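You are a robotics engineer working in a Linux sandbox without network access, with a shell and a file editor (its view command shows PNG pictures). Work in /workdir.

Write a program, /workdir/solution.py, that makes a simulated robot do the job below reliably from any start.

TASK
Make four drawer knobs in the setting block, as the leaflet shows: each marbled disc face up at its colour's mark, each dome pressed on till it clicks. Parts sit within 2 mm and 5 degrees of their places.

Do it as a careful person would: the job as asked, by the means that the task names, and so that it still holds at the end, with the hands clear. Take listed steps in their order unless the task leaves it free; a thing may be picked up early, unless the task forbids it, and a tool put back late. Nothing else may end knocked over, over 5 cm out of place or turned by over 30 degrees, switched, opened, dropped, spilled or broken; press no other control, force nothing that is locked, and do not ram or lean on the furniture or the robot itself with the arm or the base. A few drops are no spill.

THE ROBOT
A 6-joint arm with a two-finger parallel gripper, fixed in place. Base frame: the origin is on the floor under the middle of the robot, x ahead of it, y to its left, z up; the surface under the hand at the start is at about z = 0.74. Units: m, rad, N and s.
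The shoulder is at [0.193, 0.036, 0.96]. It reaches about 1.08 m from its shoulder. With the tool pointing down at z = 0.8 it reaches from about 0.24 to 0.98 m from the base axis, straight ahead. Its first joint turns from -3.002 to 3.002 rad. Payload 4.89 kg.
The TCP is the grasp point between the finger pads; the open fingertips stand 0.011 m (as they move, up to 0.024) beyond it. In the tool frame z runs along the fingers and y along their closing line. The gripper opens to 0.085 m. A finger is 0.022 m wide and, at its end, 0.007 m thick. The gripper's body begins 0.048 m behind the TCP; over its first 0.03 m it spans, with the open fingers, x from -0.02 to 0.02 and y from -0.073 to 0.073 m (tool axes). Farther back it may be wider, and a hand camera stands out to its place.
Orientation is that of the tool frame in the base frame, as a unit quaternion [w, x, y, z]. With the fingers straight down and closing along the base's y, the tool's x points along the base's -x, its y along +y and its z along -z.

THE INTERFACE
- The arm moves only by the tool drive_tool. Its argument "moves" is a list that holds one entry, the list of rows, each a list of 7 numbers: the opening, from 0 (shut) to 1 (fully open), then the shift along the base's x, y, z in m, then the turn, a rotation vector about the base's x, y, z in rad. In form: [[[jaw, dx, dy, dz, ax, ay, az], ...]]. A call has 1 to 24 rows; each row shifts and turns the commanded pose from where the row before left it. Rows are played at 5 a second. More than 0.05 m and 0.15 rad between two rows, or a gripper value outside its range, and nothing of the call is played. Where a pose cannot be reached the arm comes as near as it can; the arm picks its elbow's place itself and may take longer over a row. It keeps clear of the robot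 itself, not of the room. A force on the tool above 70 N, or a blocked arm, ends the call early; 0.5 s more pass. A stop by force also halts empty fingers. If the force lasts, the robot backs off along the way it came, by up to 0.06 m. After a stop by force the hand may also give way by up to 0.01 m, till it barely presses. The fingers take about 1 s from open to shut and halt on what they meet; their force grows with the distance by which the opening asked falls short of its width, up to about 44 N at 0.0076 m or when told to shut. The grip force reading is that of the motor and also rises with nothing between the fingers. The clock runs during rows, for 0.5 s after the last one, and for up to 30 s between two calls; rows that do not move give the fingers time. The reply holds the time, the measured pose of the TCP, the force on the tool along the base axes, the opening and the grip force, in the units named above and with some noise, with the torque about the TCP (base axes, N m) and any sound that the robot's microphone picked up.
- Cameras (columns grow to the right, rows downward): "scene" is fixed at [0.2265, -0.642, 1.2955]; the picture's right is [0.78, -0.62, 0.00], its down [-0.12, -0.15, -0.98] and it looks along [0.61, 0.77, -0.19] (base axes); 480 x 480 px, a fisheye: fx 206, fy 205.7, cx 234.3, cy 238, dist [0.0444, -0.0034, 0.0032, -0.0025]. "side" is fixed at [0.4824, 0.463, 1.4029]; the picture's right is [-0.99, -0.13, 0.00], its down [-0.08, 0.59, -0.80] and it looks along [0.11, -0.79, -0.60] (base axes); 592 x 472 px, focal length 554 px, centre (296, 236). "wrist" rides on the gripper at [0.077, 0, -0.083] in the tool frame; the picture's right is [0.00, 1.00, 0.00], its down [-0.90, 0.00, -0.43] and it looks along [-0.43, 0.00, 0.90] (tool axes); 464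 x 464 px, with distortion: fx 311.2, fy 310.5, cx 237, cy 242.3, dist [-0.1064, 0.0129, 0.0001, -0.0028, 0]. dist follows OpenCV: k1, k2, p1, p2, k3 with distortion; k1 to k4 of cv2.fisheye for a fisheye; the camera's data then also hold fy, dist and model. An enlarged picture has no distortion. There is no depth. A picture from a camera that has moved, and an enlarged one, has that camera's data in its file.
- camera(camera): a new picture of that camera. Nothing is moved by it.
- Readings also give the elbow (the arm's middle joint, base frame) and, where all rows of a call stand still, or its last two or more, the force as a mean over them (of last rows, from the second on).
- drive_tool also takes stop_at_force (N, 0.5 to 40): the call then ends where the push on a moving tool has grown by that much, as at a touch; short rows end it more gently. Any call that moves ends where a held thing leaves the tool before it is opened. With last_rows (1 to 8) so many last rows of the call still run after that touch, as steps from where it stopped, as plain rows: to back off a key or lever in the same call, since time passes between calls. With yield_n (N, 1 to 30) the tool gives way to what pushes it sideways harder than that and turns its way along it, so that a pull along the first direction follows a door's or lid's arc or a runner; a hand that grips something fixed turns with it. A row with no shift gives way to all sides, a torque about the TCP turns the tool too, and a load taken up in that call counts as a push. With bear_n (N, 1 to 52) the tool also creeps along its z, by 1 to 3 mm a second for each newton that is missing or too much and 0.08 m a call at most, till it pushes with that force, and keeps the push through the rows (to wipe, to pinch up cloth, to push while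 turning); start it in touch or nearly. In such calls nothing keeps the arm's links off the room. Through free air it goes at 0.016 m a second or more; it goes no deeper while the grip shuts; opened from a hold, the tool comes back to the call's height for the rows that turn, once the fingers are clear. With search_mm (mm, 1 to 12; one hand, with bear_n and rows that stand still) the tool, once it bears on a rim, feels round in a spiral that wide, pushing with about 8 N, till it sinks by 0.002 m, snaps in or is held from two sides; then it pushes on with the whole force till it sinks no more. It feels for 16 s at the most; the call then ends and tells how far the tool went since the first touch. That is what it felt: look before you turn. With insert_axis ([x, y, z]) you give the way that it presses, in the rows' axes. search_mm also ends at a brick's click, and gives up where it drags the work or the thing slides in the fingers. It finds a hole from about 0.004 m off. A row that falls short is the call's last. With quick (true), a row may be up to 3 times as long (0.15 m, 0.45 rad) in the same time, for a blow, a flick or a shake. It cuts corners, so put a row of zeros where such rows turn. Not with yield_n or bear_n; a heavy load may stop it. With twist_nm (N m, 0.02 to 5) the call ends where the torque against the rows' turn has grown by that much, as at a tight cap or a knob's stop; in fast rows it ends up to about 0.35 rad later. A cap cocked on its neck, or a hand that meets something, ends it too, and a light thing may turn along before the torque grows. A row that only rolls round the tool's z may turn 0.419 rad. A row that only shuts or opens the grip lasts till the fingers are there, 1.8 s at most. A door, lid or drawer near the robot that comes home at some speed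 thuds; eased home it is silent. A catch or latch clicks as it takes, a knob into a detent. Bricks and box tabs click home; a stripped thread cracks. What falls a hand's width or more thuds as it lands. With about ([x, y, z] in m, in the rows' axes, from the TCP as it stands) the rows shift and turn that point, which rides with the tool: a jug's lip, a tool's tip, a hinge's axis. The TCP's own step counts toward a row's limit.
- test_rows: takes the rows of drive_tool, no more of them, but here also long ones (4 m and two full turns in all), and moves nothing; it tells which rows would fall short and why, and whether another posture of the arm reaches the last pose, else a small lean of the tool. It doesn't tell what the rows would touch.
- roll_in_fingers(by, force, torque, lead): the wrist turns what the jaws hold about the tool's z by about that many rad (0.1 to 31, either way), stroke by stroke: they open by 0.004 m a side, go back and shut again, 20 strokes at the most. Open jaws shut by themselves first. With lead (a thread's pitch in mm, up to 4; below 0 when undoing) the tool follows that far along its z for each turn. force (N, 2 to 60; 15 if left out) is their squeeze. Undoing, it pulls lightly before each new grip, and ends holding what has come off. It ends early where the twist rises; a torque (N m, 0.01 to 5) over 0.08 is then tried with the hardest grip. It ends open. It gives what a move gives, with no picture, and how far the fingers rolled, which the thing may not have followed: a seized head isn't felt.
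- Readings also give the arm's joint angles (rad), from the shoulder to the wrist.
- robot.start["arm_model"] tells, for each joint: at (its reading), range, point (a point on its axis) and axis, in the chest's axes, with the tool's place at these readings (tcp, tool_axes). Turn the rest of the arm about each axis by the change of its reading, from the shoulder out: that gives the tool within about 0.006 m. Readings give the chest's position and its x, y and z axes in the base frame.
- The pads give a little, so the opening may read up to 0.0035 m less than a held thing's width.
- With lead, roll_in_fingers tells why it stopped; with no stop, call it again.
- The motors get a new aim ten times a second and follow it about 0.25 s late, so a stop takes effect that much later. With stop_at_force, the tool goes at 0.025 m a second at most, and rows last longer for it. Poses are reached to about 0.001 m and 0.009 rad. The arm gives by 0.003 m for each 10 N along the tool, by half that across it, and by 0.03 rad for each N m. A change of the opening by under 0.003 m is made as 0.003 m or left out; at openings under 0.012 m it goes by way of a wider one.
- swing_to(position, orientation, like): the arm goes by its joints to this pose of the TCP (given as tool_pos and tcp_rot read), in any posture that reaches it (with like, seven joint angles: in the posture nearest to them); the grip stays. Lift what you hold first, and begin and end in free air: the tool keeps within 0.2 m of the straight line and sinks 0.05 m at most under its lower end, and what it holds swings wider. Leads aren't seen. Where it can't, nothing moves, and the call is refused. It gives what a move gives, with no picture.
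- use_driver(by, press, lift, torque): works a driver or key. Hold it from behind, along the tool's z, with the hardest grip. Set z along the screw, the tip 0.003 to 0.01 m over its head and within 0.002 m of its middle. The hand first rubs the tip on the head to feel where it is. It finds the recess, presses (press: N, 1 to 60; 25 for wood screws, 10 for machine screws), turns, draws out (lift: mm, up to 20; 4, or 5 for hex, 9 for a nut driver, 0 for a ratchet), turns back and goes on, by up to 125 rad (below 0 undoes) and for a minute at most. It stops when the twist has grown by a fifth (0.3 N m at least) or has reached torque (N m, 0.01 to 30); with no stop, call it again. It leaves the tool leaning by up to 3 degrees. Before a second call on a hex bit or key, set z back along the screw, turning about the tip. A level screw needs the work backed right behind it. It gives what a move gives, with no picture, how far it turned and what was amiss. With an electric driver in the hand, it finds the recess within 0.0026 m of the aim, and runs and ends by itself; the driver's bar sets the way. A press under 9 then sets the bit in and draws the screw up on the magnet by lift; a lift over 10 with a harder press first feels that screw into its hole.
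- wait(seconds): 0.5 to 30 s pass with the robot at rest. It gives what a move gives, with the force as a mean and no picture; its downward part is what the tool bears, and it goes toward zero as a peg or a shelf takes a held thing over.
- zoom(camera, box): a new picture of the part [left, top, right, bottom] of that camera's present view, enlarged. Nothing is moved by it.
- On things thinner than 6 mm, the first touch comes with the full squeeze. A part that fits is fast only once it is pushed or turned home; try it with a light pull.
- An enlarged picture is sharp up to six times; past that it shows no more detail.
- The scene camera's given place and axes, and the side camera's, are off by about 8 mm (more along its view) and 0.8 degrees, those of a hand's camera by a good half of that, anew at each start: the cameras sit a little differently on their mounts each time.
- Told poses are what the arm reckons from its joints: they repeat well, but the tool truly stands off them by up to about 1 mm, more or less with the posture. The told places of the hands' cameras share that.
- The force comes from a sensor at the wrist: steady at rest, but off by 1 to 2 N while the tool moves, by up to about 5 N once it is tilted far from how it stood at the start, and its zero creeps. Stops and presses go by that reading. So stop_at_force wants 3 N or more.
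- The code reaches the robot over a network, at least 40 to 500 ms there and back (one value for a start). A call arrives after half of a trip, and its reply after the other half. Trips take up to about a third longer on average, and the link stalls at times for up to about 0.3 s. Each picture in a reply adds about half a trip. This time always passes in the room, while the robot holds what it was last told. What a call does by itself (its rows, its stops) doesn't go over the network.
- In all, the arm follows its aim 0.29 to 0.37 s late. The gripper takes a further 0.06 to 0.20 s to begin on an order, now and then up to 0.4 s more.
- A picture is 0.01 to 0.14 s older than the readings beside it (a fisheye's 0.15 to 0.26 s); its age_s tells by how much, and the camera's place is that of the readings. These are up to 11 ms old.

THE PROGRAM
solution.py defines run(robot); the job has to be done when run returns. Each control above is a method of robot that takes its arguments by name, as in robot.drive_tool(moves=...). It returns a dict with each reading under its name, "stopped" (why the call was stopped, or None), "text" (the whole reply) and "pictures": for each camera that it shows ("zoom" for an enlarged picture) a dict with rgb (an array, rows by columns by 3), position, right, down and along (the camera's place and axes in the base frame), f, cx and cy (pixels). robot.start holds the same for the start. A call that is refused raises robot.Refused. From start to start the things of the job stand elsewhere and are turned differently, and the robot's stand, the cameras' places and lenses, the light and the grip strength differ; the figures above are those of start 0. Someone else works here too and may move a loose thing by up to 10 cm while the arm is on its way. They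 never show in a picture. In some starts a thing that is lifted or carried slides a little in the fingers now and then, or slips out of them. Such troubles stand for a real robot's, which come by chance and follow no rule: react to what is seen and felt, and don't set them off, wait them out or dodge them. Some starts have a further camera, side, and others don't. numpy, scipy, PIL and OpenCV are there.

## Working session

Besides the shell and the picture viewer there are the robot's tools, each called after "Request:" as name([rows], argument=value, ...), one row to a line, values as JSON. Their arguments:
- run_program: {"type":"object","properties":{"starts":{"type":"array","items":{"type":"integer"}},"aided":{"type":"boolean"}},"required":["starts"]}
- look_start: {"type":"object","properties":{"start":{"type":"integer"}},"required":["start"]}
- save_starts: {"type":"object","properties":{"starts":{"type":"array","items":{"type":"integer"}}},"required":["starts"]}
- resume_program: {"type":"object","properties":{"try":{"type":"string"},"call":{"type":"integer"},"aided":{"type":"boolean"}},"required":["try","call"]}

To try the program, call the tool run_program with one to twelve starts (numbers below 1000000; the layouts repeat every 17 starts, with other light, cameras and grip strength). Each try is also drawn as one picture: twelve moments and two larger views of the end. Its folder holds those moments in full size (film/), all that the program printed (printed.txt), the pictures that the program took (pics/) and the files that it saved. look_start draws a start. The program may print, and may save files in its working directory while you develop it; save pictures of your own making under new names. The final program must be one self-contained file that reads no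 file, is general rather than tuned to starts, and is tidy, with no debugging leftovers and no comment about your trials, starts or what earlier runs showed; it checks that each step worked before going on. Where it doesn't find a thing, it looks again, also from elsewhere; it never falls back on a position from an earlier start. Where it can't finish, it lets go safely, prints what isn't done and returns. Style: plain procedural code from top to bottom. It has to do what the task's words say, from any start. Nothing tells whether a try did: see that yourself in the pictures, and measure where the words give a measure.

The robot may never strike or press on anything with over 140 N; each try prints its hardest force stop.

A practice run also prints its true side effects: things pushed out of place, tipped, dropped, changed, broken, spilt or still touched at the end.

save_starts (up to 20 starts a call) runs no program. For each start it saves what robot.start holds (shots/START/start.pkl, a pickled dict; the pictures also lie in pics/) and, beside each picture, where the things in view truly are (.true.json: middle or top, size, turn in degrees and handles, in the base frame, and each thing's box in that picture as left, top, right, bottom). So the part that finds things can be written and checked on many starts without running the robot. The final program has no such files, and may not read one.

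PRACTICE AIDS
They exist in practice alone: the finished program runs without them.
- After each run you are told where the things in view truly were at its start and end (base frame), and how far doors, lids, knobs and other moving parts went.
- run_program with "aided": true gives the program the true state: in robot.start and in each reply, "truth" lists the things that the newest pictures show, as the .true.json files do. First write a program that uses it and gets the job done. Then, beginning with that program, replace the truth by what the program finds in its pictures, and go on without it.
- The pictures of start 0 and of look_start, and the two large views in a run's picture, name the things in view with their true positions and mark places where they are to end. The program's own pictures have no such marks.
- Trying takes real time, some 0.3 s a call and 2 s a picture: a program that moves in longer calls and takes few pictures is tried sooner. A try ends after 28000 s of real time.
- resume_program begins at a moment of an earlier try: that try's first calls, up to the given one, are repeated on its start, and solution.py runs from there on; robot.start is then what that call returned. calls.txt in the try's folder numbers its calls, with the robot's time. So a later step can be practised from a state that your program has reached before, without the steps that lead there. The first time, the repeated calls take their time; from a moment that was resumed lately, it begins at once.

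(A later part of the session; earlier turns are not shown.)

```bash
cd /workdir && cat src/a_geom.py src/b_vision.py
```

```text
"""Makes four drawer knobs in the setting block: blanks, then discs, then domes.

Everything is found with the wrist camera, by fitting the known shapes of the parts to the
edges in its pictures.  A part's pose is six numbers: its middle and its axis (the way that
points up in the finished knob).  The pose of a flat thing is x, y, z and its turn.
"""
import contextlib
import itertools
import math
from types import SimpleNamespace

import cv2
import numpy as np
from scipy.optimize import least_squares
from scipy.spatial.transform import Rotation

# ---------------------------------------------------------------- the things of the job

UP = np.array([0.0, 0.0, 1.0])
HUES = {'gold': 38, 'teal': 188, 'purple': 260, 'pink': 330}

# The block's pose is the middle of its row of holes, on its top; the marks lie toward -y.
BLOCK_HEIGHT = 0.032
BLOCK_X, BLOCK_Y = (-0.125, 0.125), (-0.049, 0.035)
HOLE_X = (np.arange(4) - 1.5) * 0.062
HOLE_RADIUS, HOLE_DEPTH = 0.00728, 0.0145
MARK_Y, MARK_HALF_LENGTH, MARK_HALF_WIDTH = -0.039, 0.01885, 0.007

CUP_DEPTH = 0.009

# A board's pose is its middle on the table.  One bears the rack and the discs, one the domes.
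BOARD_X, BOARD_Y, BOARD_HEIGHT = (-0.1193, 0.1193), (-0.0673, 0.0673), 0.009
RACK_X, RACK_Y, RACK_TOP = (-0.112, 0.112), (0.0185, 0.0575), 0.021
PEG_RADIUS, PEG_TOP = 0.011, 0.018
PEGS = {'rack': [(x, -0.038) for x in (-0.087, -0.029, 0.029, 0.087)],
        'domes': [(x, y) for x in (-0.059, 0.030) for y in (-0.038, 0.038)]}

# The leaflet's pose is the middle of its lower edge; it leans back toward +y.
LEAFLET_HALF_WIDTH, LEAFLET_LEAN, LEAFLET_DEPTH, LEAFLET_HEIGHT = 0.211, 0.15, 0.2, 0.265

# Round things.  Profiles are (radius, height over the middle) in mm; wall is the straight
# part that the fingers take; rings are further edges seen from above, with the half of each
# that shows well: the one nearer to the camera (1), the farther one (-1) or both (0).
SHAPES = {
    'blank': SimpleNamespace(
        radius=0.0194, half=0.01675, wall=(0.0045, 0.0163), toppled=(1.03, 12),
        body=[(19.15, 4.15), (19.45, 5.3), (19.45, 16.25), (18.95, 16.75)],
        stem=[(6.4, -16.75), (7.0, -16.1), (7.0, 4.0)], rings=[(17.2, 16.05, -1)]),
    'disc': SimpleNamespace(
        radius=0.0165, half=0.002, wall=(-0.002, 0.002), toppled=(0.45, 4),
        body=[(16.4, -2.0), (16.4, 2.0)], stem=[], rings=[(16.35, 2.0, 1)]),
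    'dome': SimpleNamespace(
        radius=0.0169, half=0.0083, wall=(-0.0077, 0.003), toppled=(1.57, 7),
        body=[(16.2, -8.3), (16.85, -7.7), (16.85, 3.0), (16.45, 4.05), (15.3, 5.25), (13.2, 6.45),
              (10.0, 7.4), (4.4, 8.3)], stem=[], rings=[]),
}
CUP_RINGS = [(17.9, 16.75, 1), (17.2, 16.05, 0), (17.15, 7.75, 0)]
RIM_RINGS = [(17.9, 16.75, 1), (19.45, 16.25, 1)]

HOME = {'blank': 'rack', 'disc': 'rack', 'dome': 'domes'}

# Tilts at which a part may be let go on the table, best first.  It then stands, falls upright
# or lies so that the next grasp can turn it further.
RESTING_TILTS = {'blank': (0, 1.03, 1.3, 1.5), 'disc': (0, 0.5, 1.0, 1.3, 1.4),
                 'dome': (0, 0.25, 0.5, math.pi / 2)}

# ---------------------------------------------------------------- the robot

FULL_GAP, PAD_HALF_WIDTH = 0.085, 0.011
HAND_LENGTH, WRIST_LENGTH, WRIST_OFFSET = 0.242, 0.1, 0.134
UPPER_ARM, FOREARM = 0.425, 0.392
JOINT_STEP = math.radians(0.1)
PLAY = 0.008            # how much wider than a part the fingers open round it
TRAVEL_HEIGHT = 0.078   # the empty fingers travel this far over the table, above finished knobs
LOOSE_HEIGHT = 0.04     # a carried part keeps over this height, which no part on the table reaches
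LANE = 0.075            # parts are carried along the block this far from its row of holes
CLUTTER_HEIGHT = 0.2    # what the arm allows for beyond the work

# How far the numbers of a part's pose are varied in a fit.
COARSE, FINE = (0.002,) * 3 + (0.15,) * 3, (0.001,) * 3 + (0.06,) * 3

rng = np.random.default_rng(0)


class Setback(Exception):
    """A step did not work; the job goes on after a new look."""


# ---------------------------------------------------------------- geometry

def unit(v):
    return v / (np.linalg.norm(v, axis=-1, keepdims=True) + 1e-12)


def wrap(angle):
    return (angle + math.pi) % (2 * math.pi) - math.pi


def heading(yaw):
    """The level unit vector (or vectors) at this turn."""
    return np.stack([np.cos(yaw), np.sin(yaw), 0 * np.asarray(yaw, float)], -1)


def turn_of(rotvec):
    return Rotation.from_rotvec(rotvec).as_matrix()


def rotvec_of(matrix):
    return Rotation.from_matrix(matrix).as_rotvec()


def angle_between(a, b):
    return math.acos(np.clip(unit(a) @ unit(b), -1, 1))


def flat_distance(a, b):
    return np.linalg.norm(np.asarray(a)[..., :2] - np.asarray(b)[..., :2], axis=-1)


def frame_about(axis):
    """Axes whose third is the given one and whose second is level."""
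    side = unit(np.cross(UP, axis)) if abs(axis[2]) < 0.9999 else np.array([0.0, 1.0, 0.0])
    return np.array([np.cross(side, axis), side, axis]).T


def from_frame(frame, points):
    """Points given in a flat thing's frame, in the base frame."""
    return np.asarray(points) @ turn_of(frame[3] * UP).T + frame[:3]


def to_frame(frame, points):
    return (np.asarray(points) - frame[:3]) @ turn_of(frame[3] * UP)


def grid_round(centre, reach, step):
    """A level square grid of points."""
    line = np.arange(-reach, reach + step / 2, step)
    x, y = np.meshgrid(line, line)
    return np.stack([x, y, 0 * x], -1) + centre


# ---------------------------------------------------------------- pictures

def make_view(picture, mount):
    """An enlarged picture with its camera, corrected by the mount's shift and turn."""
    axes = np.array([picture['right'], picture['down'], picture['along']]).T
    return SimpleNamespace(
        picture=picture, rgb=picture['rgb'], f=picture['f'], cache={},
        centre=np.array([picture['cx'], picture['cy']]) - 0.5,
        eye=picture['position'] + axes @ mount[:3], axes=axes @ turn_of(mount[3:]))


def project(view, points):
    local = (points - view.eye) @ view.axes
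    return view.centre + view.f * local[..., :2] / np.maximum(local[..., 2:], 1e-3)


def rays(view, pixels):
    flat = (np.asarray(pixels) - view.centre) / view.f
    return unit(np.concatenate([flat, np.ones_like(flat[..., :1])], -1) @ view.axes.T)


def on_plane(view, pixels, z):
    ray = rays(view, pixels)
    return view.eye + ray * (z - view.eye[2]) / np.minimum(ray[..., 2:], -0.05)


def pixel_index(view, pixels):
    """Row, column, and whether the place lies in the picture."""
    top = np.array(view.rgb.shape[1::-1]) - 3
    index = np.rint(np.clip(pixels, 2, top)).astype(int)
    return index[..., 1], index[..., 0], ((pixels > 2) & (pixels < top)).all(-1)


def log_image(view):
    if 'log' not in view.cache:
        view.cache['log'] = np.log(view.rgb.astype(np.float32) + 25)
    return view.cache['log']


def blueness(view):
    """High on the clear domes, low on wood and lowest on brass, in light and shade alike."""
    if 'blue' not in view.cache:
        image = log_image(view)
        view.cache['blue'] = cv2.GaussianBlur(image[..., 2] - image[..., 0], (0, 0), 1.2)
    return view.cache['blue']


def colour_masks(view):
    """Where the picture shows each of the four colours."""
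    if 'colours' not in view.cache:
        smooth = cv2.GaussianBlur(view.rgb.astype(np.float32) / 255, (0, 0), 0.7)
        hue, saturation, value = cv2.split(cv2.cvtColor(smooth, cv2.COLOR_RGB2HSV))
        view.cache['colours'] = {
            name: (abs((hue - middle + 180) % 360 - 180) < 24) & (value > 0.12)
            & (saturation > (0.58 if name == 'gold' else 0.3)) for name, middle in HUES.items()}
    return view.cache['colours']


def colour_shares(view, points):
    row, column, _ = pixel_index(view, project(view, points))
    return {name: mask[row, column].mean() for name, mask in colour_masks(view).items()}


def edge_maps(view, spread):
    """For twelve directions: how sure an edge lies within spread pixels, from 0 to 1."""
    if 'edges' not in view.cache:
        smooth = cv2.GaussianBlur(log_image(view), (0, 0), 0.8)
        gx, gy = (cv2.Sobel(smooth, -1, 1 - k, k, scale=1 / 8) for k in (0, 1))
        y, x = np.mgrid[-5:6, -5:6]
        slopes, peaks = [], []
        for c, s, _ in heading(np.arange(12) * math.pi / 12):
            kernel = np.exp(-(x * c + y * s) ** 2 / 0.7 - (y * c - x * s) ** 2 / 10)
            slope = cv2.filter2D(gx * float(c) + gy * float(s), -1, kernel / kernel.sum())
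            slope = np.sqrt(cv2.transform(slope * slope, np.ones((1, 3))))
            sides = [np.roll(slope, (round(k * s), round(k * c)), (0, 1)) for k in (-4, 4)]
            slopes.append(slope)
            peaks.append(slope - np.minimum(*sides))
        slopes = np.array(slopes)
        noise = float(np.quantile(slopes[:, ::4, ::4], 0.4)) + 0.0005
        sure = np.clip((np.array(peaks) - 2 * noise) / (2 * noise + 0.008), 0, 1)
        view.cache['edges'] = sure * (slopes / (slopes.max(0) + 1e-9)) ** 3
    spread = max(1, round(spread))
    if spread not in view.cache:
        disk = cv2.getStructuringElement(cv2.MORPH_ELLIPSE, (2 * spread - 1,) * 2)
        view.cache[spread] = np.array([cv2.GaussianBlur(cv2.dilate(layer, disk), (0, 0), 0.6 * spread)
                                       for layer in view.cache['edges']])
    return view.cache[spread]


def without_marbling(view, place):
    """A view of a place without the edges that lie within a patch of one colour."""
    def disk(radius):
        size = 2 * max(round(radius * view.f / np.linalg.norm(place - view.eye)), 1) + 1
        return cv2.getStructuringElement(cv2.MORPH_ELLIPSE, (size, size))

    edge_maps(view, 1)
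    within = sum(cv2.erode(cv2.dilate(mask.astype(np.uint8), disk(0.003)), disk(0.0045))
                 for mask in colour_masks(view).values())
    return SimpleNamespace(**{**vars(view), 'cache': {'edges': view.cache['edges'] * (within == 0)}})


# ---------------------------------------------------------------- outlines
# A model takes a view and many poses.  For each it gives points on the edges that should
# show, the stretch of edge that each point stands for (zero if hidden; it runs clockwise
# as the camera sees it), and the step in blueness that is expected on crossing it inward.

def turned_outline(eye, poses, profile, count):
    """The outline of a convex body of revolution."""
    radius, height = np.array(profile).T / 1000
    middle, axis = poses[:, None, :3], unit(poses[:, None, 3:])
    above = ((eye - middle) * axis).sum(-1, keepdims=True)
    beside = eye - middle - above * axis
    distance = np.linalg.norm(beside, axis=-1, keepdims=True)
    near = unit(beside)
    side = np.cross(axis, near)
    angles = (np.arange(count)[:, None] + 0.5) * 2 * math.pi / count
    steep = (radius - distance * np.cos(angles)) / np.maximum((above - height) * np.sign(above), 1e-4)
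    ring = steep.argmax(-1)[..., None]
    points = [middle + height[ring] * axis
              + radius[ring] * (np.cos(angles) * near + np.sin(angles) * side)]
    along = [(np.sin(angles) * near - np.cos(angles) * side)
             * np.sign(above) * radius[ring] * 2 * math.pi / count]
    wall = height[radius == radius.max()]
    if len(wall) == 2:
        cosine = np.minimum(radius.max() / (distance + 1e-9), 1)
        pieces = math.ceil((wall[1] - wall[0]) * count / (2 * math.pi * radius.max()))
        length = (wall[1] - wall[0]) / pieces
        levels = wall[0] + (np.arange(pieces)[:, None] + 0.5) * length
        for sign in (-1, 1):
            outward = cosine * near + sign * np.sqrt(1 - cosine ** 2) * side
            points.append(middle + levels * axis + radius.max() * outward)
            along.append(-sign * length * axis * (cosine < 1) + 0 * levels)
    return np.concatenate(points, 1), np.concatenate(along, 1)


def part_model(kind, count, rings=None):
    shape = SHAPES[kind]
    tint = {'dome': 0.05, 'blank': -0.15}.get(kind, 0)

    def model(view, poses):
        middle, axis = poses[:, None, :3], unit(poses[:, None, 3:])
        above = ((view.eye - middle) * axis).sum(-1, keepdims=True)
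        pieces = [(*turned_outline(view.eye, poses, shape.body, count), tint)]

        def off_axis(points, height):
            level = ((points - middle) * axis).sum(-1, keepdims=True)
            crossing = points + (view.eye - points) * (height - level) / np.maximum(above - level, 1e-4)
            return np.linalg.norm(crossing - middle - height * axis, axis=-1, keepdims=True)

        for radius, height, side in rings or shape.rings:
            points, along = turned_outline(view.eye, poses, [(radius, height)], count)
            half = np.cos((np.arange(count) + 0.5) * 2 * math.pi / count) * side >= 0
            shows = (off_axis(points[:, half], shape.half) < radius / 999) & (above > shape.half + 0.02)
            pieces.append((points[:, half], along[:, half] * shows, 0))
        if shape.stem:
            points, along = turned_outline(view.eye, poses, shape.stem, count // 3)
            under = ((points - middle) * axis).sum(-1, keepdims=True) < shape.wall[0] - 0.001
            pieces.append((points, along * under * (off_axis(points, shape.wall[0]) > shape.radius), 0))
        return (np.concatenate([p[0] for p in pieces], 1), np.concatenate([p[1] for p in pieces], 1),
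                np.concatenate([np.full(p[0].shape[1], p[2]) for p in pieces]))
    return model


def held_model(kind, count):
    """A part in the tool's frame, against any ground, without the edges that run along the pads."""
    whole = part_model(kind, count, CUP_RINGS if kind == 'blank' else None)
    width = SHAPES[kind].radius * (0.95 if kind == 'blank' else 0.85)

    def model(view, poses):
        points, along, tint = whole(view, poses)
        return points, along * (abs(points[..., 1:2] - poses[:, None, 1:2]) < width), 0 * tint
    return model


def near_side_model(kind, count):
    """The side of a blank that shows past a part held over it."""
    whole = part_model(kind, count, RIM_RINGS)

    def model(view, poses):
        points, along, tint = whole(view, poses)
        near = (points - poses[:, None, :3]) @ unit(np.cross(UP, view.axes[:, 0]))
        return points, along * (near[..., None] > -0.002), tint
    return model


def line_model(loops, feet=(), tint=0.0):
    """The model of closed lines on a level thing; of feet, only the sides facing the camera show."""
    starts = np.concatenate([*loops, *feet])
    ends = np.concatenate([np.roll(loop, -1, 0) for loop in (*loops, *feet)])
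    always = np.arange(len(starts)) < sum(len(loop) for loop in loops)

    def model(view, poses):
        axes = turn_of(-poses[:, 3:] * UP)
        points, along = poses[:, None, :3] + (starts + ends) / 2 @ axes, (starts - ends) @ axes
        facing = (np.cross(UP, along) * (view.eye - points)).sum(-1) > 0
        return points, along * (always | facing)[..., None], np.full(len(starts), tint)
    return model


def polygon(corners, step):
    return np.concatenate([np.linspace(a, b, round(np.linalg.norm(b - a) / step), endpoint=False)
                           for a, b in zip(np.array(corners), np.roll(corners, -1, 0))])


def rectangle(xs, ys, z=0.0, step=0.012):
    return polygon([(xs[0], ys[0], z), (xs[1], ys[0], z), (xs[1], ys[1], z), (xs[0], ys[1], z)], step)


def circle(centre, radius, count=20):
    angles = (np.arange(count) + 0.5) * 2 * math.pi / count - math.pi / 2
    return heading(angles) * radius / math.cos(math.pi / count) + centre


def block_model(holes, border=False):
    """The block's marks, with the given holes and, if asked, the border of its top."""
    straight = MARK_HALF_LENGTH - MARK_HALF_WIDTH
    half = np.concatenate([circle((straight, 0, 0), MARK_HALF_WIDTH)[:10],
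                           [(x, MARK_HALF_WIDTH, 0) for x in np.linspace(straight, -straight, 9)[1:-1]]])
    loops = [np.concatenate([half, -half]) + (x, MARK_Y, 0) for x in HOLE_X]
    loops += [circle((HOLE_X[k], 0, 0), HOLE_RADIUS) for k in holes]
    return line_model(loops + ([rectangle(BLOCK_X, BLOCK_Y)] if border else []))


def board_details(name):
    if name == 'rack':
        return [rectangle(RACK_X, RACK_Y, RACK_TOP)]
    return [circle((x, y, PEG_TOP), PEG_RADIUS, 10) for x, y in PEGS[name]]


def board_model(name):
    return line_model([rectangle(BOARD_X, BOARD_Y, BOARD_HEIGHT), *board_details(name)],
                      feet=[rectangle(BOARD_X, BOARD_Y)])


def leaflet_model():
    width, depth, height = LEAFLET_HALF_WIDTH, LEAFLET_LEAN, LEAFLET_HEIGHT
    return line_model([polygon([(-width, 0, 0), (width, 0, 0), (width, depth, height),
                                (-width, depth, height)], 0.04)])


# ---------------------------------------------------------------- fitting

def picture_outline(view, model, poses):
    """A model's edges in a picture: pixels, inward normals, lengths in pixels and tints."""
    points, along, tint = model(view, poses)
    pixels = project(view, points)
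    stretch = (project(view, points + 0.01 * along) - pixels) * 100
    length = np.linalg.norm(stretch, axis=-1)
    return pixels, stretch[..., ::-1] * (-1, 1) / (length[..., None] + 1e-9), length, tint


def support(views, model, poses, tolerance):
    """For each pose, the share of the model's edges that the views show within the tolerance."""
    total = 0
    for view in views:
        scale = view.f / max((poses[:, :3].mean(0) - view.eye) @ view.axes[:, 2], 0.05)
        pixels, inward, length, tint = picture_outline(view, model, poses)
        row, column, inside = pixel_index(view, pixels)
        direction = np.rint(np.arctan2(inward[..., 1], inward[..., 0]) * 12 / math.pi).astype(int) % 12
        found = edge_maps(view, min(tolerance * scale, 12))[direction, row, column]
        if tint.any():
            offset = inward * (2 + (tolerance + 0.0005) * scale)
            step = (blueness(view)[pixel_index(view, pixels + offset)[:2]]
                    - blueness(view)[pixel_index(view, pixels - offset)[:2]])
            agrees = np.where(tint == 0, 1, np.clip(step / np.where(tint == 0, 1, tint), -1, 1))
            found = found * (0.55 + 0.45 * agrees)
        total = total + (np.where(inside, found, 0.2) * length).sum(1) / (length.sum(1) + 1e-9)
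    return total / len(views)


def search(views, model, seeds, jitter, tolerances, keep=6, apart=0.0):
    """Climbs from the best seeds to the poses with most support; gives them, best first."""
    scores = np.concatenate([support(views, model, seeds[k:k + 3000], tolerances[0])
                             for k in range(0, len(seeds), 3000)])
    poses = []
    while len(poses) < keep and scores.max() > 0:
        poses.append(seeds[scores.argmax()])
        alike = (abs(seeds - poses[-1]) <= 2 * np.asarray(jitter) + 1e-9).all(1)
        scores[alike | (flat_distance(seeds, poses[-1]) < apart)] = -1
    poses = np.array(poses or seeds[:1])
    for tolerance in tolerances:
        for size in (1, 0.7, 0.5, 0.3):
            steps = rng.normal(size=(len(poses), 50, len(jitter))) * jitter
            steps[:, 0] = 0
            trials = poses[:, None] + steps * size * tolerance / tolerances[0]
            scores = support(views, model, trials.reshape(-1, len(jitter)), tolerance).reshape(-1, 50)
            poses = trials[np.arange(len(poses)), scores.argmax(1)]
    return poses[np.argsort(-scores.max(1))]


def nearest_edges(view, model, pose, reach):
    """For each model point, the picture's edge within reach pixels, its normal and its weight."""
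    pixels, inward, length, _ = (item[0] for item in picture_outline(view, model, pose[None]))
    if 'smooth' not in view.cache:
        view.cache['smooth'] = cv2.GaussianBlur(view.rgb.astype(np.float32), (0, 0), 0.8)
    offsets = np.arange(-math.ceil(reach) - 1.5, math.ceil(reach) + 1.6, 0.5)
    lines = pixels[:, None] + offsets[:, None] * inward[:, None]
    sideways = inward[:, None, ::-1] * (-1, 1)
    profile = sum(cv2.remap(view.cache['smooth'], (lines + k * sideways).astype(np.float32), None,
                            cv2.INTER_CUBIC, borderMode=cv2.BORDER_REPLICATE) for k in (-1.5, 0, 1.5))
    slope = np.linalg.norm(profile[:, 2:] - profile[:, :-2], axis=-1) / 3
    before, here, after, offsets = slope[:, :-2], slope[:, 1:-1], slope[:, 2:], offsets[2:-2]
    merit = (here >= before) * (here > after) * np.sqrt(here) * np.exp(-0.5 * (offsets / reach) ** 2)
    best = np.arange(len(pixels)), merit.argmax(1)
    bend = np.minimum(before[best] - 2 * here[best] + after[best], -1e-6)
    shift = offsets[best[1]] + np.clip(0.25 * (before[best] - after[best]) / bend, -0.5, 0.5)
    weight = np.minimum(here[best] / 6, 1) * (merit[best] > 0) * pixel_index(view, pixels)[2]
    return pixels + shift[:, None] * inward, inward, weight * np.minimum(length / length.mean(), 1)


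def edge_errors(view, model, pose, edges):
    pixels, normals, weights = edges
    return ((project(view, model(view, pose[None])[0][0]) - pixels) * normals).sum(1) * weights


def refine(views, model, pose, slack, reaches=(4, 3, 2)):
    """Fits a pose to the edges near it; slack tells how far each number may easily move."""
    slack, change = np.asarray(slack, float), np.zeros(len(pose))
    for reach in reaches:
        edges = [nearest_edges(view, model, pose + change * slack, reach) for view in views]
        change = least_squares(
            lambda c: np.concatenate([edge_errors(view, model, pose + c * slack, found)
                                      for view, found in zip(views, edges)] + [0.3 * c]),
            change, loss='cauchy', f_scale=reach / 3, max_nfev=12).x
    return pose + change * slack
```

```bash
cd /workdir && cat src/g_task.py
```

```text
# ---------------------------------------------------------------- grasping
# A grip is the pose of the held part in the tool's frame.

def tool_poses(grips, middle, axis, tilt=0.0):
    """For each grip, the poses of the tool all round an axis that bring the part's middle to a
    place, with the part leaning by tilt from that axis."""
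    leans = np.arctan2(grips[:, 3], grips[:, 5]) + tilt
    spins = turn_of(np.arange(36)[:, None] * math.pi / 18 * UP)
    axes = frame_about(axis) @ spins @ turn_of(-leans[:, None] * (0, 1, 0))[:, None]
    positions = middle - (axes @ grips[:, None, :3, None])[..., 0]
    return positions.reshape(-1, 3), axes.reshape(-1, 3, 3)


def possible_grips(kind, leans):
    """Grips with enough of the part's wall between the pads, and what each falls short of the best."""
    shape = SHAPES[kind]
    tip, wall = fingertip(2 * shape.radius), np.linspace(*shape.wall, 41)
    wanted, best_depth = min(0.9 * np.ptp(wall), 0.0075), {'blank': 0.009, 'disc': 0.0037, 'dome': 0}[kind]
    grips, costs = [], []
    for lean, x, depth in itertools.product(leans, (0, -0.004, 0.004, -0.008, 0.008, -0.01, 0.01),
                                            np.arange(-0.0003, 0.009, 0.001)):
        axis, centre = np.array([math.sin(lean), 0, -math.cos(lean)]), np.array([x, 0, tip - depth])
        line = centre + (wall - wall.mean())[:, None] * axis
        held = np.mean((abs(line[:, 0]) < PAD_HALF_WIDTH) & (line[:, 2] < tip)) * np.ptp(wall)
        if held > 0.65 * wanted:
            grips.append(np.r_[centre - wall.mean() * axis, axis])
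            costs.append(4 * max(1 - held / wanted, 0) + (x / 0.007) ** 2 + 30 * abs(depth - best_depth))
    return np.array(grips), np.array(costs)


def holding_costs(job, kind, positions, axes, place):
    costs = pose_costs(job, positions, axes, 2 * SHAPES[kind].radius, place)
    return costs + 2 * (1 + axes[:, 2, 2]) + np.where(abs(axes[:, 2, 1]) < 0.45, 2 * abs(axes[:, 2, 1]), np.inf)


def seating_poses(job, part, grips, spare=0.0):
    """Poses of the tool at which the part is far enough in to be let go, with their costs."""
    short = {'blank': 0, 'disc': CUP_DEPTH + 0.004, 'dome': 0.0012}[part.kind]
    middle = seated_pose(job, part.kind, part.hole)[:3] + short * UP
    positions, axes = tool_poses(grips, middle, UP)
    return positions, axes, holding_costs(job, part.kind, positions + spare * UP, axes, middle)


def resting_poses(job, kind, grips, spot, tilt):
    """Poses of the tool at which the part touches the table with a tilt, with their costs."""
    middle = spot + resting_height(kind, tilted_axes(tilt, 1)[0]) * UP
    positions, axes = tool_poses(grips, middle, UP, tilt)
    return positions, axes, holding_costs(job, kind, positions, axes, spot)


def reach_for(job, part):
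    """Brings the open hand over a part so that it can be seated or, failing that, set down nearer
    to upright.  Gives the pose to shut at, and whether the part can then be seated."""
    tilt = angle_between(part.pose[3:], UP)
    limit = {'blank': 0.8, 'disc': 0.01, 'dome': 0.27}[part.kind]
    for resting in (None, *[t for t in RESTING_TILTS[part.kind] if t < tilt - 0.1], tilt):
        leans = np.arange(-24, 24) * math.pi / 24
        if resting is None:
            leans = leans[(abs(leans) < limit) & (abs(leans) > tilt - 1.27)]
        else:
            leans = leans[(abs(abs(leans) - tilt) < 1.27) & (abs(abs(leans) - resting) < 1.27)]
        if not len(leans):
            continue
        grips, costs = possible_grips(part.kind, leans)
        if resting is None:
            after = seating_poses(job, part, grips)[2]
        else:
            after = np.min([resting_poses(job, part.kind, grips, bare_spot(job), way)[2]
                            for way in {resting, -resting}], 0)
        costs += after.reshape(len(grips), -1).min(1)
        grips, costs = grips[np.isfinite(costs)], costs[np.isfinite(costs)]
        if not len(grips):
            continue
        positions, axes = tool_poses(grips, part.pose[:3], part.pose[3:])
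        spins = len(positions) // len(grips)
        costs = np.repeat(costs, spins) + holding_costs(job, part.kind, positions, axes, part.pose)
        costs += rng.random(len(costs)) * failures_at(job, part.pose)
        best = travel_to_best(job, positions + 0.05 * way_out(axes), axes, costs, then=positions)
        if best is not None:
            job.grip = grips[best // spins]
            return positions[best], axes[best], resting is None
    raise Setback(f'there is no room to take a {part.kind}')


def way_out(axes):
    """The most upward way along the faces of the pads."""
    return unit(UP - axes[..., 1] * axes[..., 2:, 1])


def pick_up(job, part):
    """Takes a part; tells whether it is held so that it can be seated."""
    width, model = 2 * SHAPES[part.kind].radius, part_model(part.kind, 72)
    position, axes, seatable = reach_for(job, part)
    seeds = poses_from(grid_round(part.pose[:3], 0.002, 0.001), part.pose[3:])
    pose, score = fit_part([view_of(job, part.pose[:3], 0.04)], part.kind, seeds, (0.0007, 0.0007, 0, 0, 0, 0))
    if score < (0.55 if failures_at(job, part.pose) < 2 else 0.35) or flat_distance(pose, part.pose) > 0.003:
        raise Setback(f'the {part.kind} is no longer where it was')
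    position = position + pose[:3] - part.pose[:3]
    set_gap(job, width + PLAY)
    feel_floor = part.kind == 'disc' and least_gap(job, position + finger_points(width) @ axes.T - 0.002 * UP) < 0
    for height, pace in ((0.018, 0.005), (-0.004 if feel_floor else 0.0, 0.002)):
        if move_straight(job, position + height * way_out(axes), axes, pace, stop_at_force=4):
            if job.position[2] - position[2] > 0.002 or flat_distance(job.position, position) > 0.002:
                raise Setback(f'the fingers do not get down beside the {part.kind}')
            move_straight(job, job.aim + 0.0012 * UP)
    trim(job, position)
    job.grip[:3] = (pose[:3] - job.position) @ job.axes * (1, 0, 1)
    set_gap(job, 0.0)
    if abs(job.reading['finger_gap'] - width) > 0.0025:
        set_gap(job, width + PLAY)
        raise Setback(f'the {part.kind} was not gripped as planned')
    job.held = part.kind
    x, y, z = to_frame(job.block, pose[:3])
    if part.kind == 'disc' and 0 < z < 0.006 and abs(y) < 0.038 and abs(x) < BLOCK_X[1]:
        clear_of_cups = from_frame(job.block, (x, math.copysign(0.038, y), z + 0.0008))
        move_straight(job, job.aim + clear_of_cups - pose[:3], pace=0.002, stop_at_force=5)
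    move_straight(job, job.aim + 0.016 * UP, pace=0.004)
    return seatable


def look_at_grip(job):
    """Measures how the part sits between the pads; tells whether it has slid."""
    view = view_of(job, job.position + job.axes @ job.grip[:3], 0.034)
    view.eye, view.axes = (view.eye - job.position) @ job.axes, job.axes.T @ view.axes
    kept, kept_score = fit_part([view], job.held, job.grip[None], (0.0007, 0.0005, 0, 0, 0, 0), held_model)
    reach, step = (0.004, 0.0008) if job.held == 'disc' else (0.009, 0.0015)
    middles = grid_round(0 * UP, reach, step)[..., [0, 2, 1]] + job.grip[:3]
    axes = turn_of(np.arange(-6, 7)[:, None] * (0, 0.12, 0)) @ job.grip[3:]
    slid, slid_score = fit_part([view], job.held, poses_from(middles, axes),
                                (0.0007, 0.0005, 0.0007, 0.05, 0, 0.05), held_model)
    margin = 0.2 if job.held == 'dome' else 0.1
    if np.linalg.norm(kept - job.grip) < 0.0018 and kept_score > max(slid_score - margin, 0.4):
        job.grip = kept
        return False
    if slid_score > 0.6 and job.held != 'dome':
        job.grip = slid
    return True


def let_go(job):
    """Opens the fingers just clear of the part and draws them off it."""
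    width, job.held = job.reading['finger_gap'], None
    set_gap(job, min(width + PLAY, FULL_GAP))
    move_straight(job, job.aim + 0.025 * way_out(job.axes), pace=0.006)


def put_down(job):
    """Sets the held part on a bare stretch of the table, as near to upright as the grip allows."""
    kind, spot, job.begun = job.held, bare_spot(job), None
    look_at_grip(job)
    for tilt in (*RESTING_TILTS[kind], 2.0, 2.5, math.pi):
        choices = [resting_poses(job, kind, job.grip[None], spot + 0.001 * UP, way) for way in (tilt, -tilt)]
        positions, axes, costs = map(np.concatenate, zip(*choices))
        best = travel_to_best(job, positions, axes, costs)
        if best is None:
            continue
        if not (move_straight(job, positions[best] + 0.01 * UP, axes[best], 0.005, stop_at_force=5)
                or move_straight(job, positions[best] - 0.01 * UP, pace=0.001, stop_at_force=3)):
            job.spot = None
            break
        pose = np.r_[job.position + job.axes @ job.grip[:3], job.axes @ job.grip[3:]]
        job.last_seen = pose[:3]
        job.loose.append((kind, pose))
        let_go(job)
        return pose
    raise Setback(f'there is no place to set the {kind} down')


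# ---------------------------------------------------------------- assembling

def mouth_of(job, hole, cup):
    """Where the middle of a hole's mouth is expected, or that of the rim of the cup in it."""
    return from_frame(job.block, (HOLE_X[hole], 0, 2 * SHAPES['blank'].half - HOLE_DEPTH if cup else 0))


def find_mouth(job, hole, cup):
    """The middle of a mouth as seen from here, or None; and the view of it."""
    expected = mouth_of(job, hole, cup)
    places, view = grid_round(expected, 0.004, 0.001).reshape(-1, 3), view_of(job, expected, 0.036)
    if cup:
        half = SHAPES['blank'].half * UP
        pose, score = fit_part([view], 'blank', poses_from(places - half, UP), (0.001, 0.001, 0, 0, 0, 0),
                               near_side_model)
        mouth = pose[:3] + half
    else:
        pose, score = fit_level([view], line_model([circle(0 * UP, HOLE_RADIUS, 40)]),
                                np.pad(places, ((0, 0), (0, 1))), (0.001, 0.001, 0, 0), (0.001, 0.0003))
        mouth = pose[:3]
    return (mouth, view) if score > 0.5 and flat_distance(mouth, expected) < 0.004 else (None, view)


def carry_beside(job, hole, axes):
    """Carries the part along the block's side to its hole, so that it passes over no other."""
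    x, y, _ = to_frame(job.block, job.position + job.axes @ job.grip[:3])
    side = math.copysign(LANE, y if abs(y) > 0.6 * LANE else to_frame(job.block, job.shoulder)[1])
    stops = [HOLE_X[hole]] if abs(y) > 0.6 * LANE else [np.clip(x, -0.15, 0.15), HOLE_X[hole]]
    if abs(x - HOLE_X[hole]) > max(0.03, 0.6 * abs(y)):
        for stop in stops:
            travel(job, raised(job, from_frame(job.block, (stop, side, 0)) - axes @ job.grip[:3], axes), axes)


def hold_over(job, part):
    """Brings the held part low over its mouth, so far ahead that the camera sees the mouth past it."""
    shape, cup = SHAPES[part.kind], part.kind != 'blank'
    positions, axes, costs = seating_poses(job, part, job.grip[None], spare=0.004)
    if np.isfinite(costs.min()):
        carry_beside(job, part.hole, axes[costs.argmin()])
    camera, back = axes @ (job.camera_place - job.grip[:3]), unit(axes[:, :, 0] * (1, 1, 0))
    height = 0.022 + shape.half
    shadow = (height + shape.wall[0]) * (camera * back).sum(1) / camera[:, 2]
    ahead = np.maximum(shape.radius + (0.003 if cup else 0.011) - shadow, 0 if cup else 0.002)
    middles = mouth_of(job, part.hole, cup) + height * UP - ahead[:, None] * back
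    if travel_to_best(job, middles - axes @ job.grip[:3], axes, costs, then=positions) is None:
        raise Setback('there is no room at the setting block')


def lower_into(job, entry, axes, depth):
    """Lowers the tool through the place where the part enters; tells whether it got deep enough."""
    move_straight(job, entry + 0.015 * UP, axes, 0.006)
    if not move_straight(job, entry + (0.003 - min(depth, 0)) * UP, pace=0.004, stop_at_force=4):
        trim(job, entry, sideways_only=True)
        move_straight(job, job.aim - (max(depth, 0) + 0.006) * UP, pace=0.0012, stop_at_force=4)
    if job.held != 'disc' and -0.004 < entry[2] - job.position[2] < depth - 0.0018:
        drive(job, [np.zeros(6)] * 5, bear_n=10, search_mm=4, insert_axis=[0, 0, -1])
    return entry[2] - job.position[2] > depth - 0.0018


def seat(job, part):
    """Lowers the held part into its hole or cup and lets it go there."""
    shape = SHAPES[part.kind]
    for _ in range(3):
        job.begun = part.hole
        hold_over(job, part)
        if look_at_grip(job) and part.kind == 'dome':
            raise Setback('the dome slid in the fingers')
        mouth, _ = find_mouth(job, part.hole, part.kind != 'blank')
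        if mouth is None:
            find_block_again(job)
            continue
        axis = job.axes @ job.grip[3:]
        axes = turn_of(unit(np.cross(axis, UP)) * angle_between(axis, UP)) @ job.axes
        foot = axes @ (job.grip[:3] - shape.half * job.grip[3:])
        free = (finger_points(2 * shape.radius) @ axes[2]).min() - foot[2]
        depth = min(free, {'blank': HOLE_DEPTH, 'disc': CUP_DEPTH, 'dome': 0.0038}[part.kind])
        if np.isinf(holding_costs(job, part.kind, (mouth - foot + (0.004 - depth) * UP)[None], axes[None], mouth)[0]):
            continue
        if lower_into(job, mouth - foot, axes, depth):
            if part.kind == 'disc':
                move_straight(job, job.aim + 0.0006 * UP)
                trim(job, mouth - foot)
            job.last_seen = mouth
            let_go(job)
            return
        move_straight(job, job.aim + 0.02 * UP, pace=0.004)
    raise Setback(f'the {part.kind} does not go in')


def hand_over(job, rim, gap, height):
    """Poses of the upright hand with its fingertips a height over a rim, with their costs."""
    positions, axes = tool_poses(np.array([[0, 0, fingertip(gap) + height, *-UP]]), rim, UP)
    return positions, axes, pose_costs(job, positions, axes, gap, rim)


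def look_into(job, hole):
    """Brings the empty hand over a cup; gives the middle of its rim and the view of it."""
    for _ in range(3):
        expected = mouth_of(job, hole, True)
        positions, axes, costs = hand_over(job, expected, 0.0, 0.015)
        if travel_to_best(job, expected - axes @ (0.025, 0, 0.1), axes, costs, then=positions) is None:
            raise Setback('there is no room at the setting block')
        rim, view = find_mouth(job, hole, True)
        if rim is not None:
            return rim, view
        if not find_block_again(job):
            break
    raise Setback('a blank is not in its hole')


def touch(job, place):
    """Feels for a top with the shut fingers; gives how much higher than the place it lies."""
    set_gap(job, 0.0)
    position = place + fingertip(0) * UP
    move_straight(job, position + 0.03 * UP)
    if not move_straight(job, position + 0.005 * UP, pace=0.003, stop_at_force=4):
        move_straight(job, position - 0.006 * UP, pace=0.0012, stop_at_force=4)
    return job.position[2] - position[2]


def sweep_rim(job, rim):
    """Narrows the fingers just over a rim, from two sides, so that a part lying askew on it drops in."""
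    wide, narrow = 0.056, 0.035
    move_straight(job, job.aim + 0.025 * UP, pace=0.006)
    set_gap(job, wide)
    for _ in range(2):
        positions, axes, costs = hand_over(job, rim, narrow, 0.001)
        best = travel_to_best(job, positions, axes, costs + 20 * abs(axes[:, :, 1] @ job.axes[:, 1]))
        if best is None:
            return
        if move_straight(job, positions[best], axes[best], 0.003, stop_at_force=4):
            move_straight(job, job.aim + 0.002 * UP)
        set_gap(job, narrow)
        set_gap(job, wide)


def feel_top(job, kind, hole, highest):
    """Sets the fingertips on the part in a cup, righting it if it stands too high; gives a view of it."""
    for last in (False, False, True):
        rim, view = look_into(job, hole)
        top = np.r_[rim[:2], seated_pose(job, kind, hole)[2] + SHAPES[kind].half]
        height = touch(job, top)
        if height < -0.0026:
            raise Setback(f'there is no {kind} in the cup')
        if height < highest:
            return top, view
        if not last:
            sweep_rim(job, rim)
    raise Setback(f'the {kind} does not lie flat in its cup')


def check_disc(job, hole):
    top, view = feel_top(job, 'disc', hole, 0.0015)
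    move_straight(job, job.aim + 0.02 * UP, pace=0.006)
    shares, marbling = face_of([view], np.r_[top, UP], 0.01)
    if marbling < 0.3 or shares[job.colours[hole]] < 0.15:
        raise Setback(f'no {job.colours[hole]} marbled face shows in its cup')


def press_dome(job, hole):
    """Presses a dome down with the shut fingers, a little harder each time, till it clicks."""
    unloaded = job.force
    feel_top(job, 'dome', hole, 0.0035)
    for _ in range(20):
        if hole in job.clicked or job.force[2] - unloaded[2] > 55:
            break
        drive(job, [np.r_[-0.0005 * UP, 0 * UP]] * 4 + [np.zeros(6)] * 2)
    move_straight(job, job.aim + 0.04 * UP, pace=0.008)
    if hole not in job.clicked:
        raise Setback('a dome did not click')


def places_to_seek(job, kind):
    """Where a part was last, its board, where parts fell or were seen, and the table round about."""
    def round_about(place, distance):
        return place[:3] + distance * heading(bearing(job, place) + np.array([0, 2, 1, 3]) * math.pi / 2)

    if job.last_seen is not None:
        place, job.last_seen = job.last_seen, None
        yield place
    yield job.boards[HOME[kind]]
    yield from reversed(job.falls)
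    yield from [pose for other, pose in job.loose if other == kind]
    yield job.boards[HOME[kind]]
    for place in (*reversed(job.falls), job.boards[HOME[kind]]):
        yield from round_about(place, 0.14)
    for place in (job.block, *job.boards.values()):
        yield from (place, *round_about(place, 0.22))


def find_part(job, kind):
    """Finds a loose part.  If there is none, it may have fallen into its place, which is looked at next."""
    searched = []
    for place in places_to_seek(job, kind):
        if all(flat_distance(place, other) > 0.06 for other in searched) and room_inside(job, place[:3], job.block) > 0:
            searched.append(place)
            with contextlib.suppress(Setback):
                for rough in look_over(job, kind, on_table(job, place))[:3]:
                    job.failures.append(rough)
                    part = inspect(job, kind, rough)
                    if part:
                        job.failures.pop()
                        return part
    job.setbacks += 4
    job.begun = int(rng.choice(ready_holes(job, kind)))
    job.last_seen = mouth_of(job, job.begun, False)
    raise Setback(f'no {kind} was found')


def fetch(job, kind):
    """Finds a loose part and takes it so that it can be seated, turning it upright if need be."""
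    part = find_part(job, kind)
    for _ in range(5):
        job.last_seen = part.pose[:3]
        try:
            if pick_up(job, part):
                return part
        except Setback:
            job.failures.append(part.pose)
            raise
        part = inspect(job, kind, put_down(job)) or find_part(job, kind)
    raise Setback(f'the {kind} did not come to lie upright')


def fit_one(job, kind):
    """Fits one more part to its knob and checks it there; one that fell right there is checked first."""
    if job.begun is None or flat_distance(job.last_seen, mouth_of(job, job.begun, False)) > 0.025:
        job.begun = None
        seat(job, fetch(job, kind))
    hole, job.begun = job.begun, None
    {'blank': look_into, 'disc': check_disc, 'dome': press_dome}[kind](job, hole)
    job.done.append((kind, hole))
    job.last_seen = None


def free_hand(job):
    """After a setback: lifts the hand clear and sets down what it still holds."""
    for _ in range(3):
        with contextlib.suppress(Setback, job.robot.Refused):
            move_straight(job, raised(job, job.aim, job.axes), pace=0.008)
            if not job.held:
                return
            put_down(job)
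    with contextlib.suppress(Setback, job.robot.Refused):
        move_straight(job, on_table(job, job.aim), pace=0.003, stop_at_force=4)
        let_go(job)


def new_job(robot):
    """All that is known, filled in as the work goes on."""
    start = robot.start
    job = SimpleNamespace(
        robot=robot, lens=start['pictures']['wrist'], mount=np.zeros(6), opening=1.0, table=0.74,
        shoulder=np.add(start['chest position'], start['arm_model']['point'][0]),
        block=None, colours=None, leaflet=None, boards={}, spot=None, loose=[], done=[],
        aim=np.array(start['tool_pos']), held=None, grip=None, clicked=set(),
        setbacks=0, failures=[], falls=[], last_seen=None, begun=None)
    note_reading(job, start)
    camera = make_view(job.lens, job.mount)
    job.camera_place, job.camera_axes = (camera.eye - job.position) @ job.axes, job.axes.T @ camera.axes
    return job


def survey(job):
    for spread in (0.4, 0.7, 0.3, 0.9):
        try:
            seek_block(job)
            calibrate(job)
            map_work(job, spread)
            return
        except (Setback, job.robot.Refused) as setback:
            print(f'Looking again: {setback}.')


def fit_all(job, kind):
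    while ready_holes(job, kind) and job.setbacks < 15:
        try:
            fit_one(job, kind)
        except (Setback, job.robot.Refused) as setback:
            print(f'Trying again: {setback}.')
            job.setbacks += 1
            free_hand(job)
    job.setbacks, job.failures, job.falls, job.last_seen, job.begun = 0, [], [], None, None


def stand_clear(job):
    free_hand(job)
    with contextlib.suppress(Setback, job.robot.Refused):
        set_gap(job, FULL_GAP)
        views_round(job, job.block[:3], 0.14, ((0, 0.28, 0.35, 0.05),))


def run(robot):
    job = new_job(robot)
    survey(job)
    if job.boards:
        for kind in SHAPES:
            fit_all(job, kind)
        stand_clear(job)
    missing = [f'{kind} of knob {hole + 1}' for kind in SHAPES for hole in open_holes(job, kind)]
    print('Not done: ' + ', '.join(missing) + '.' if missing else 'All four knobs are made.')
```

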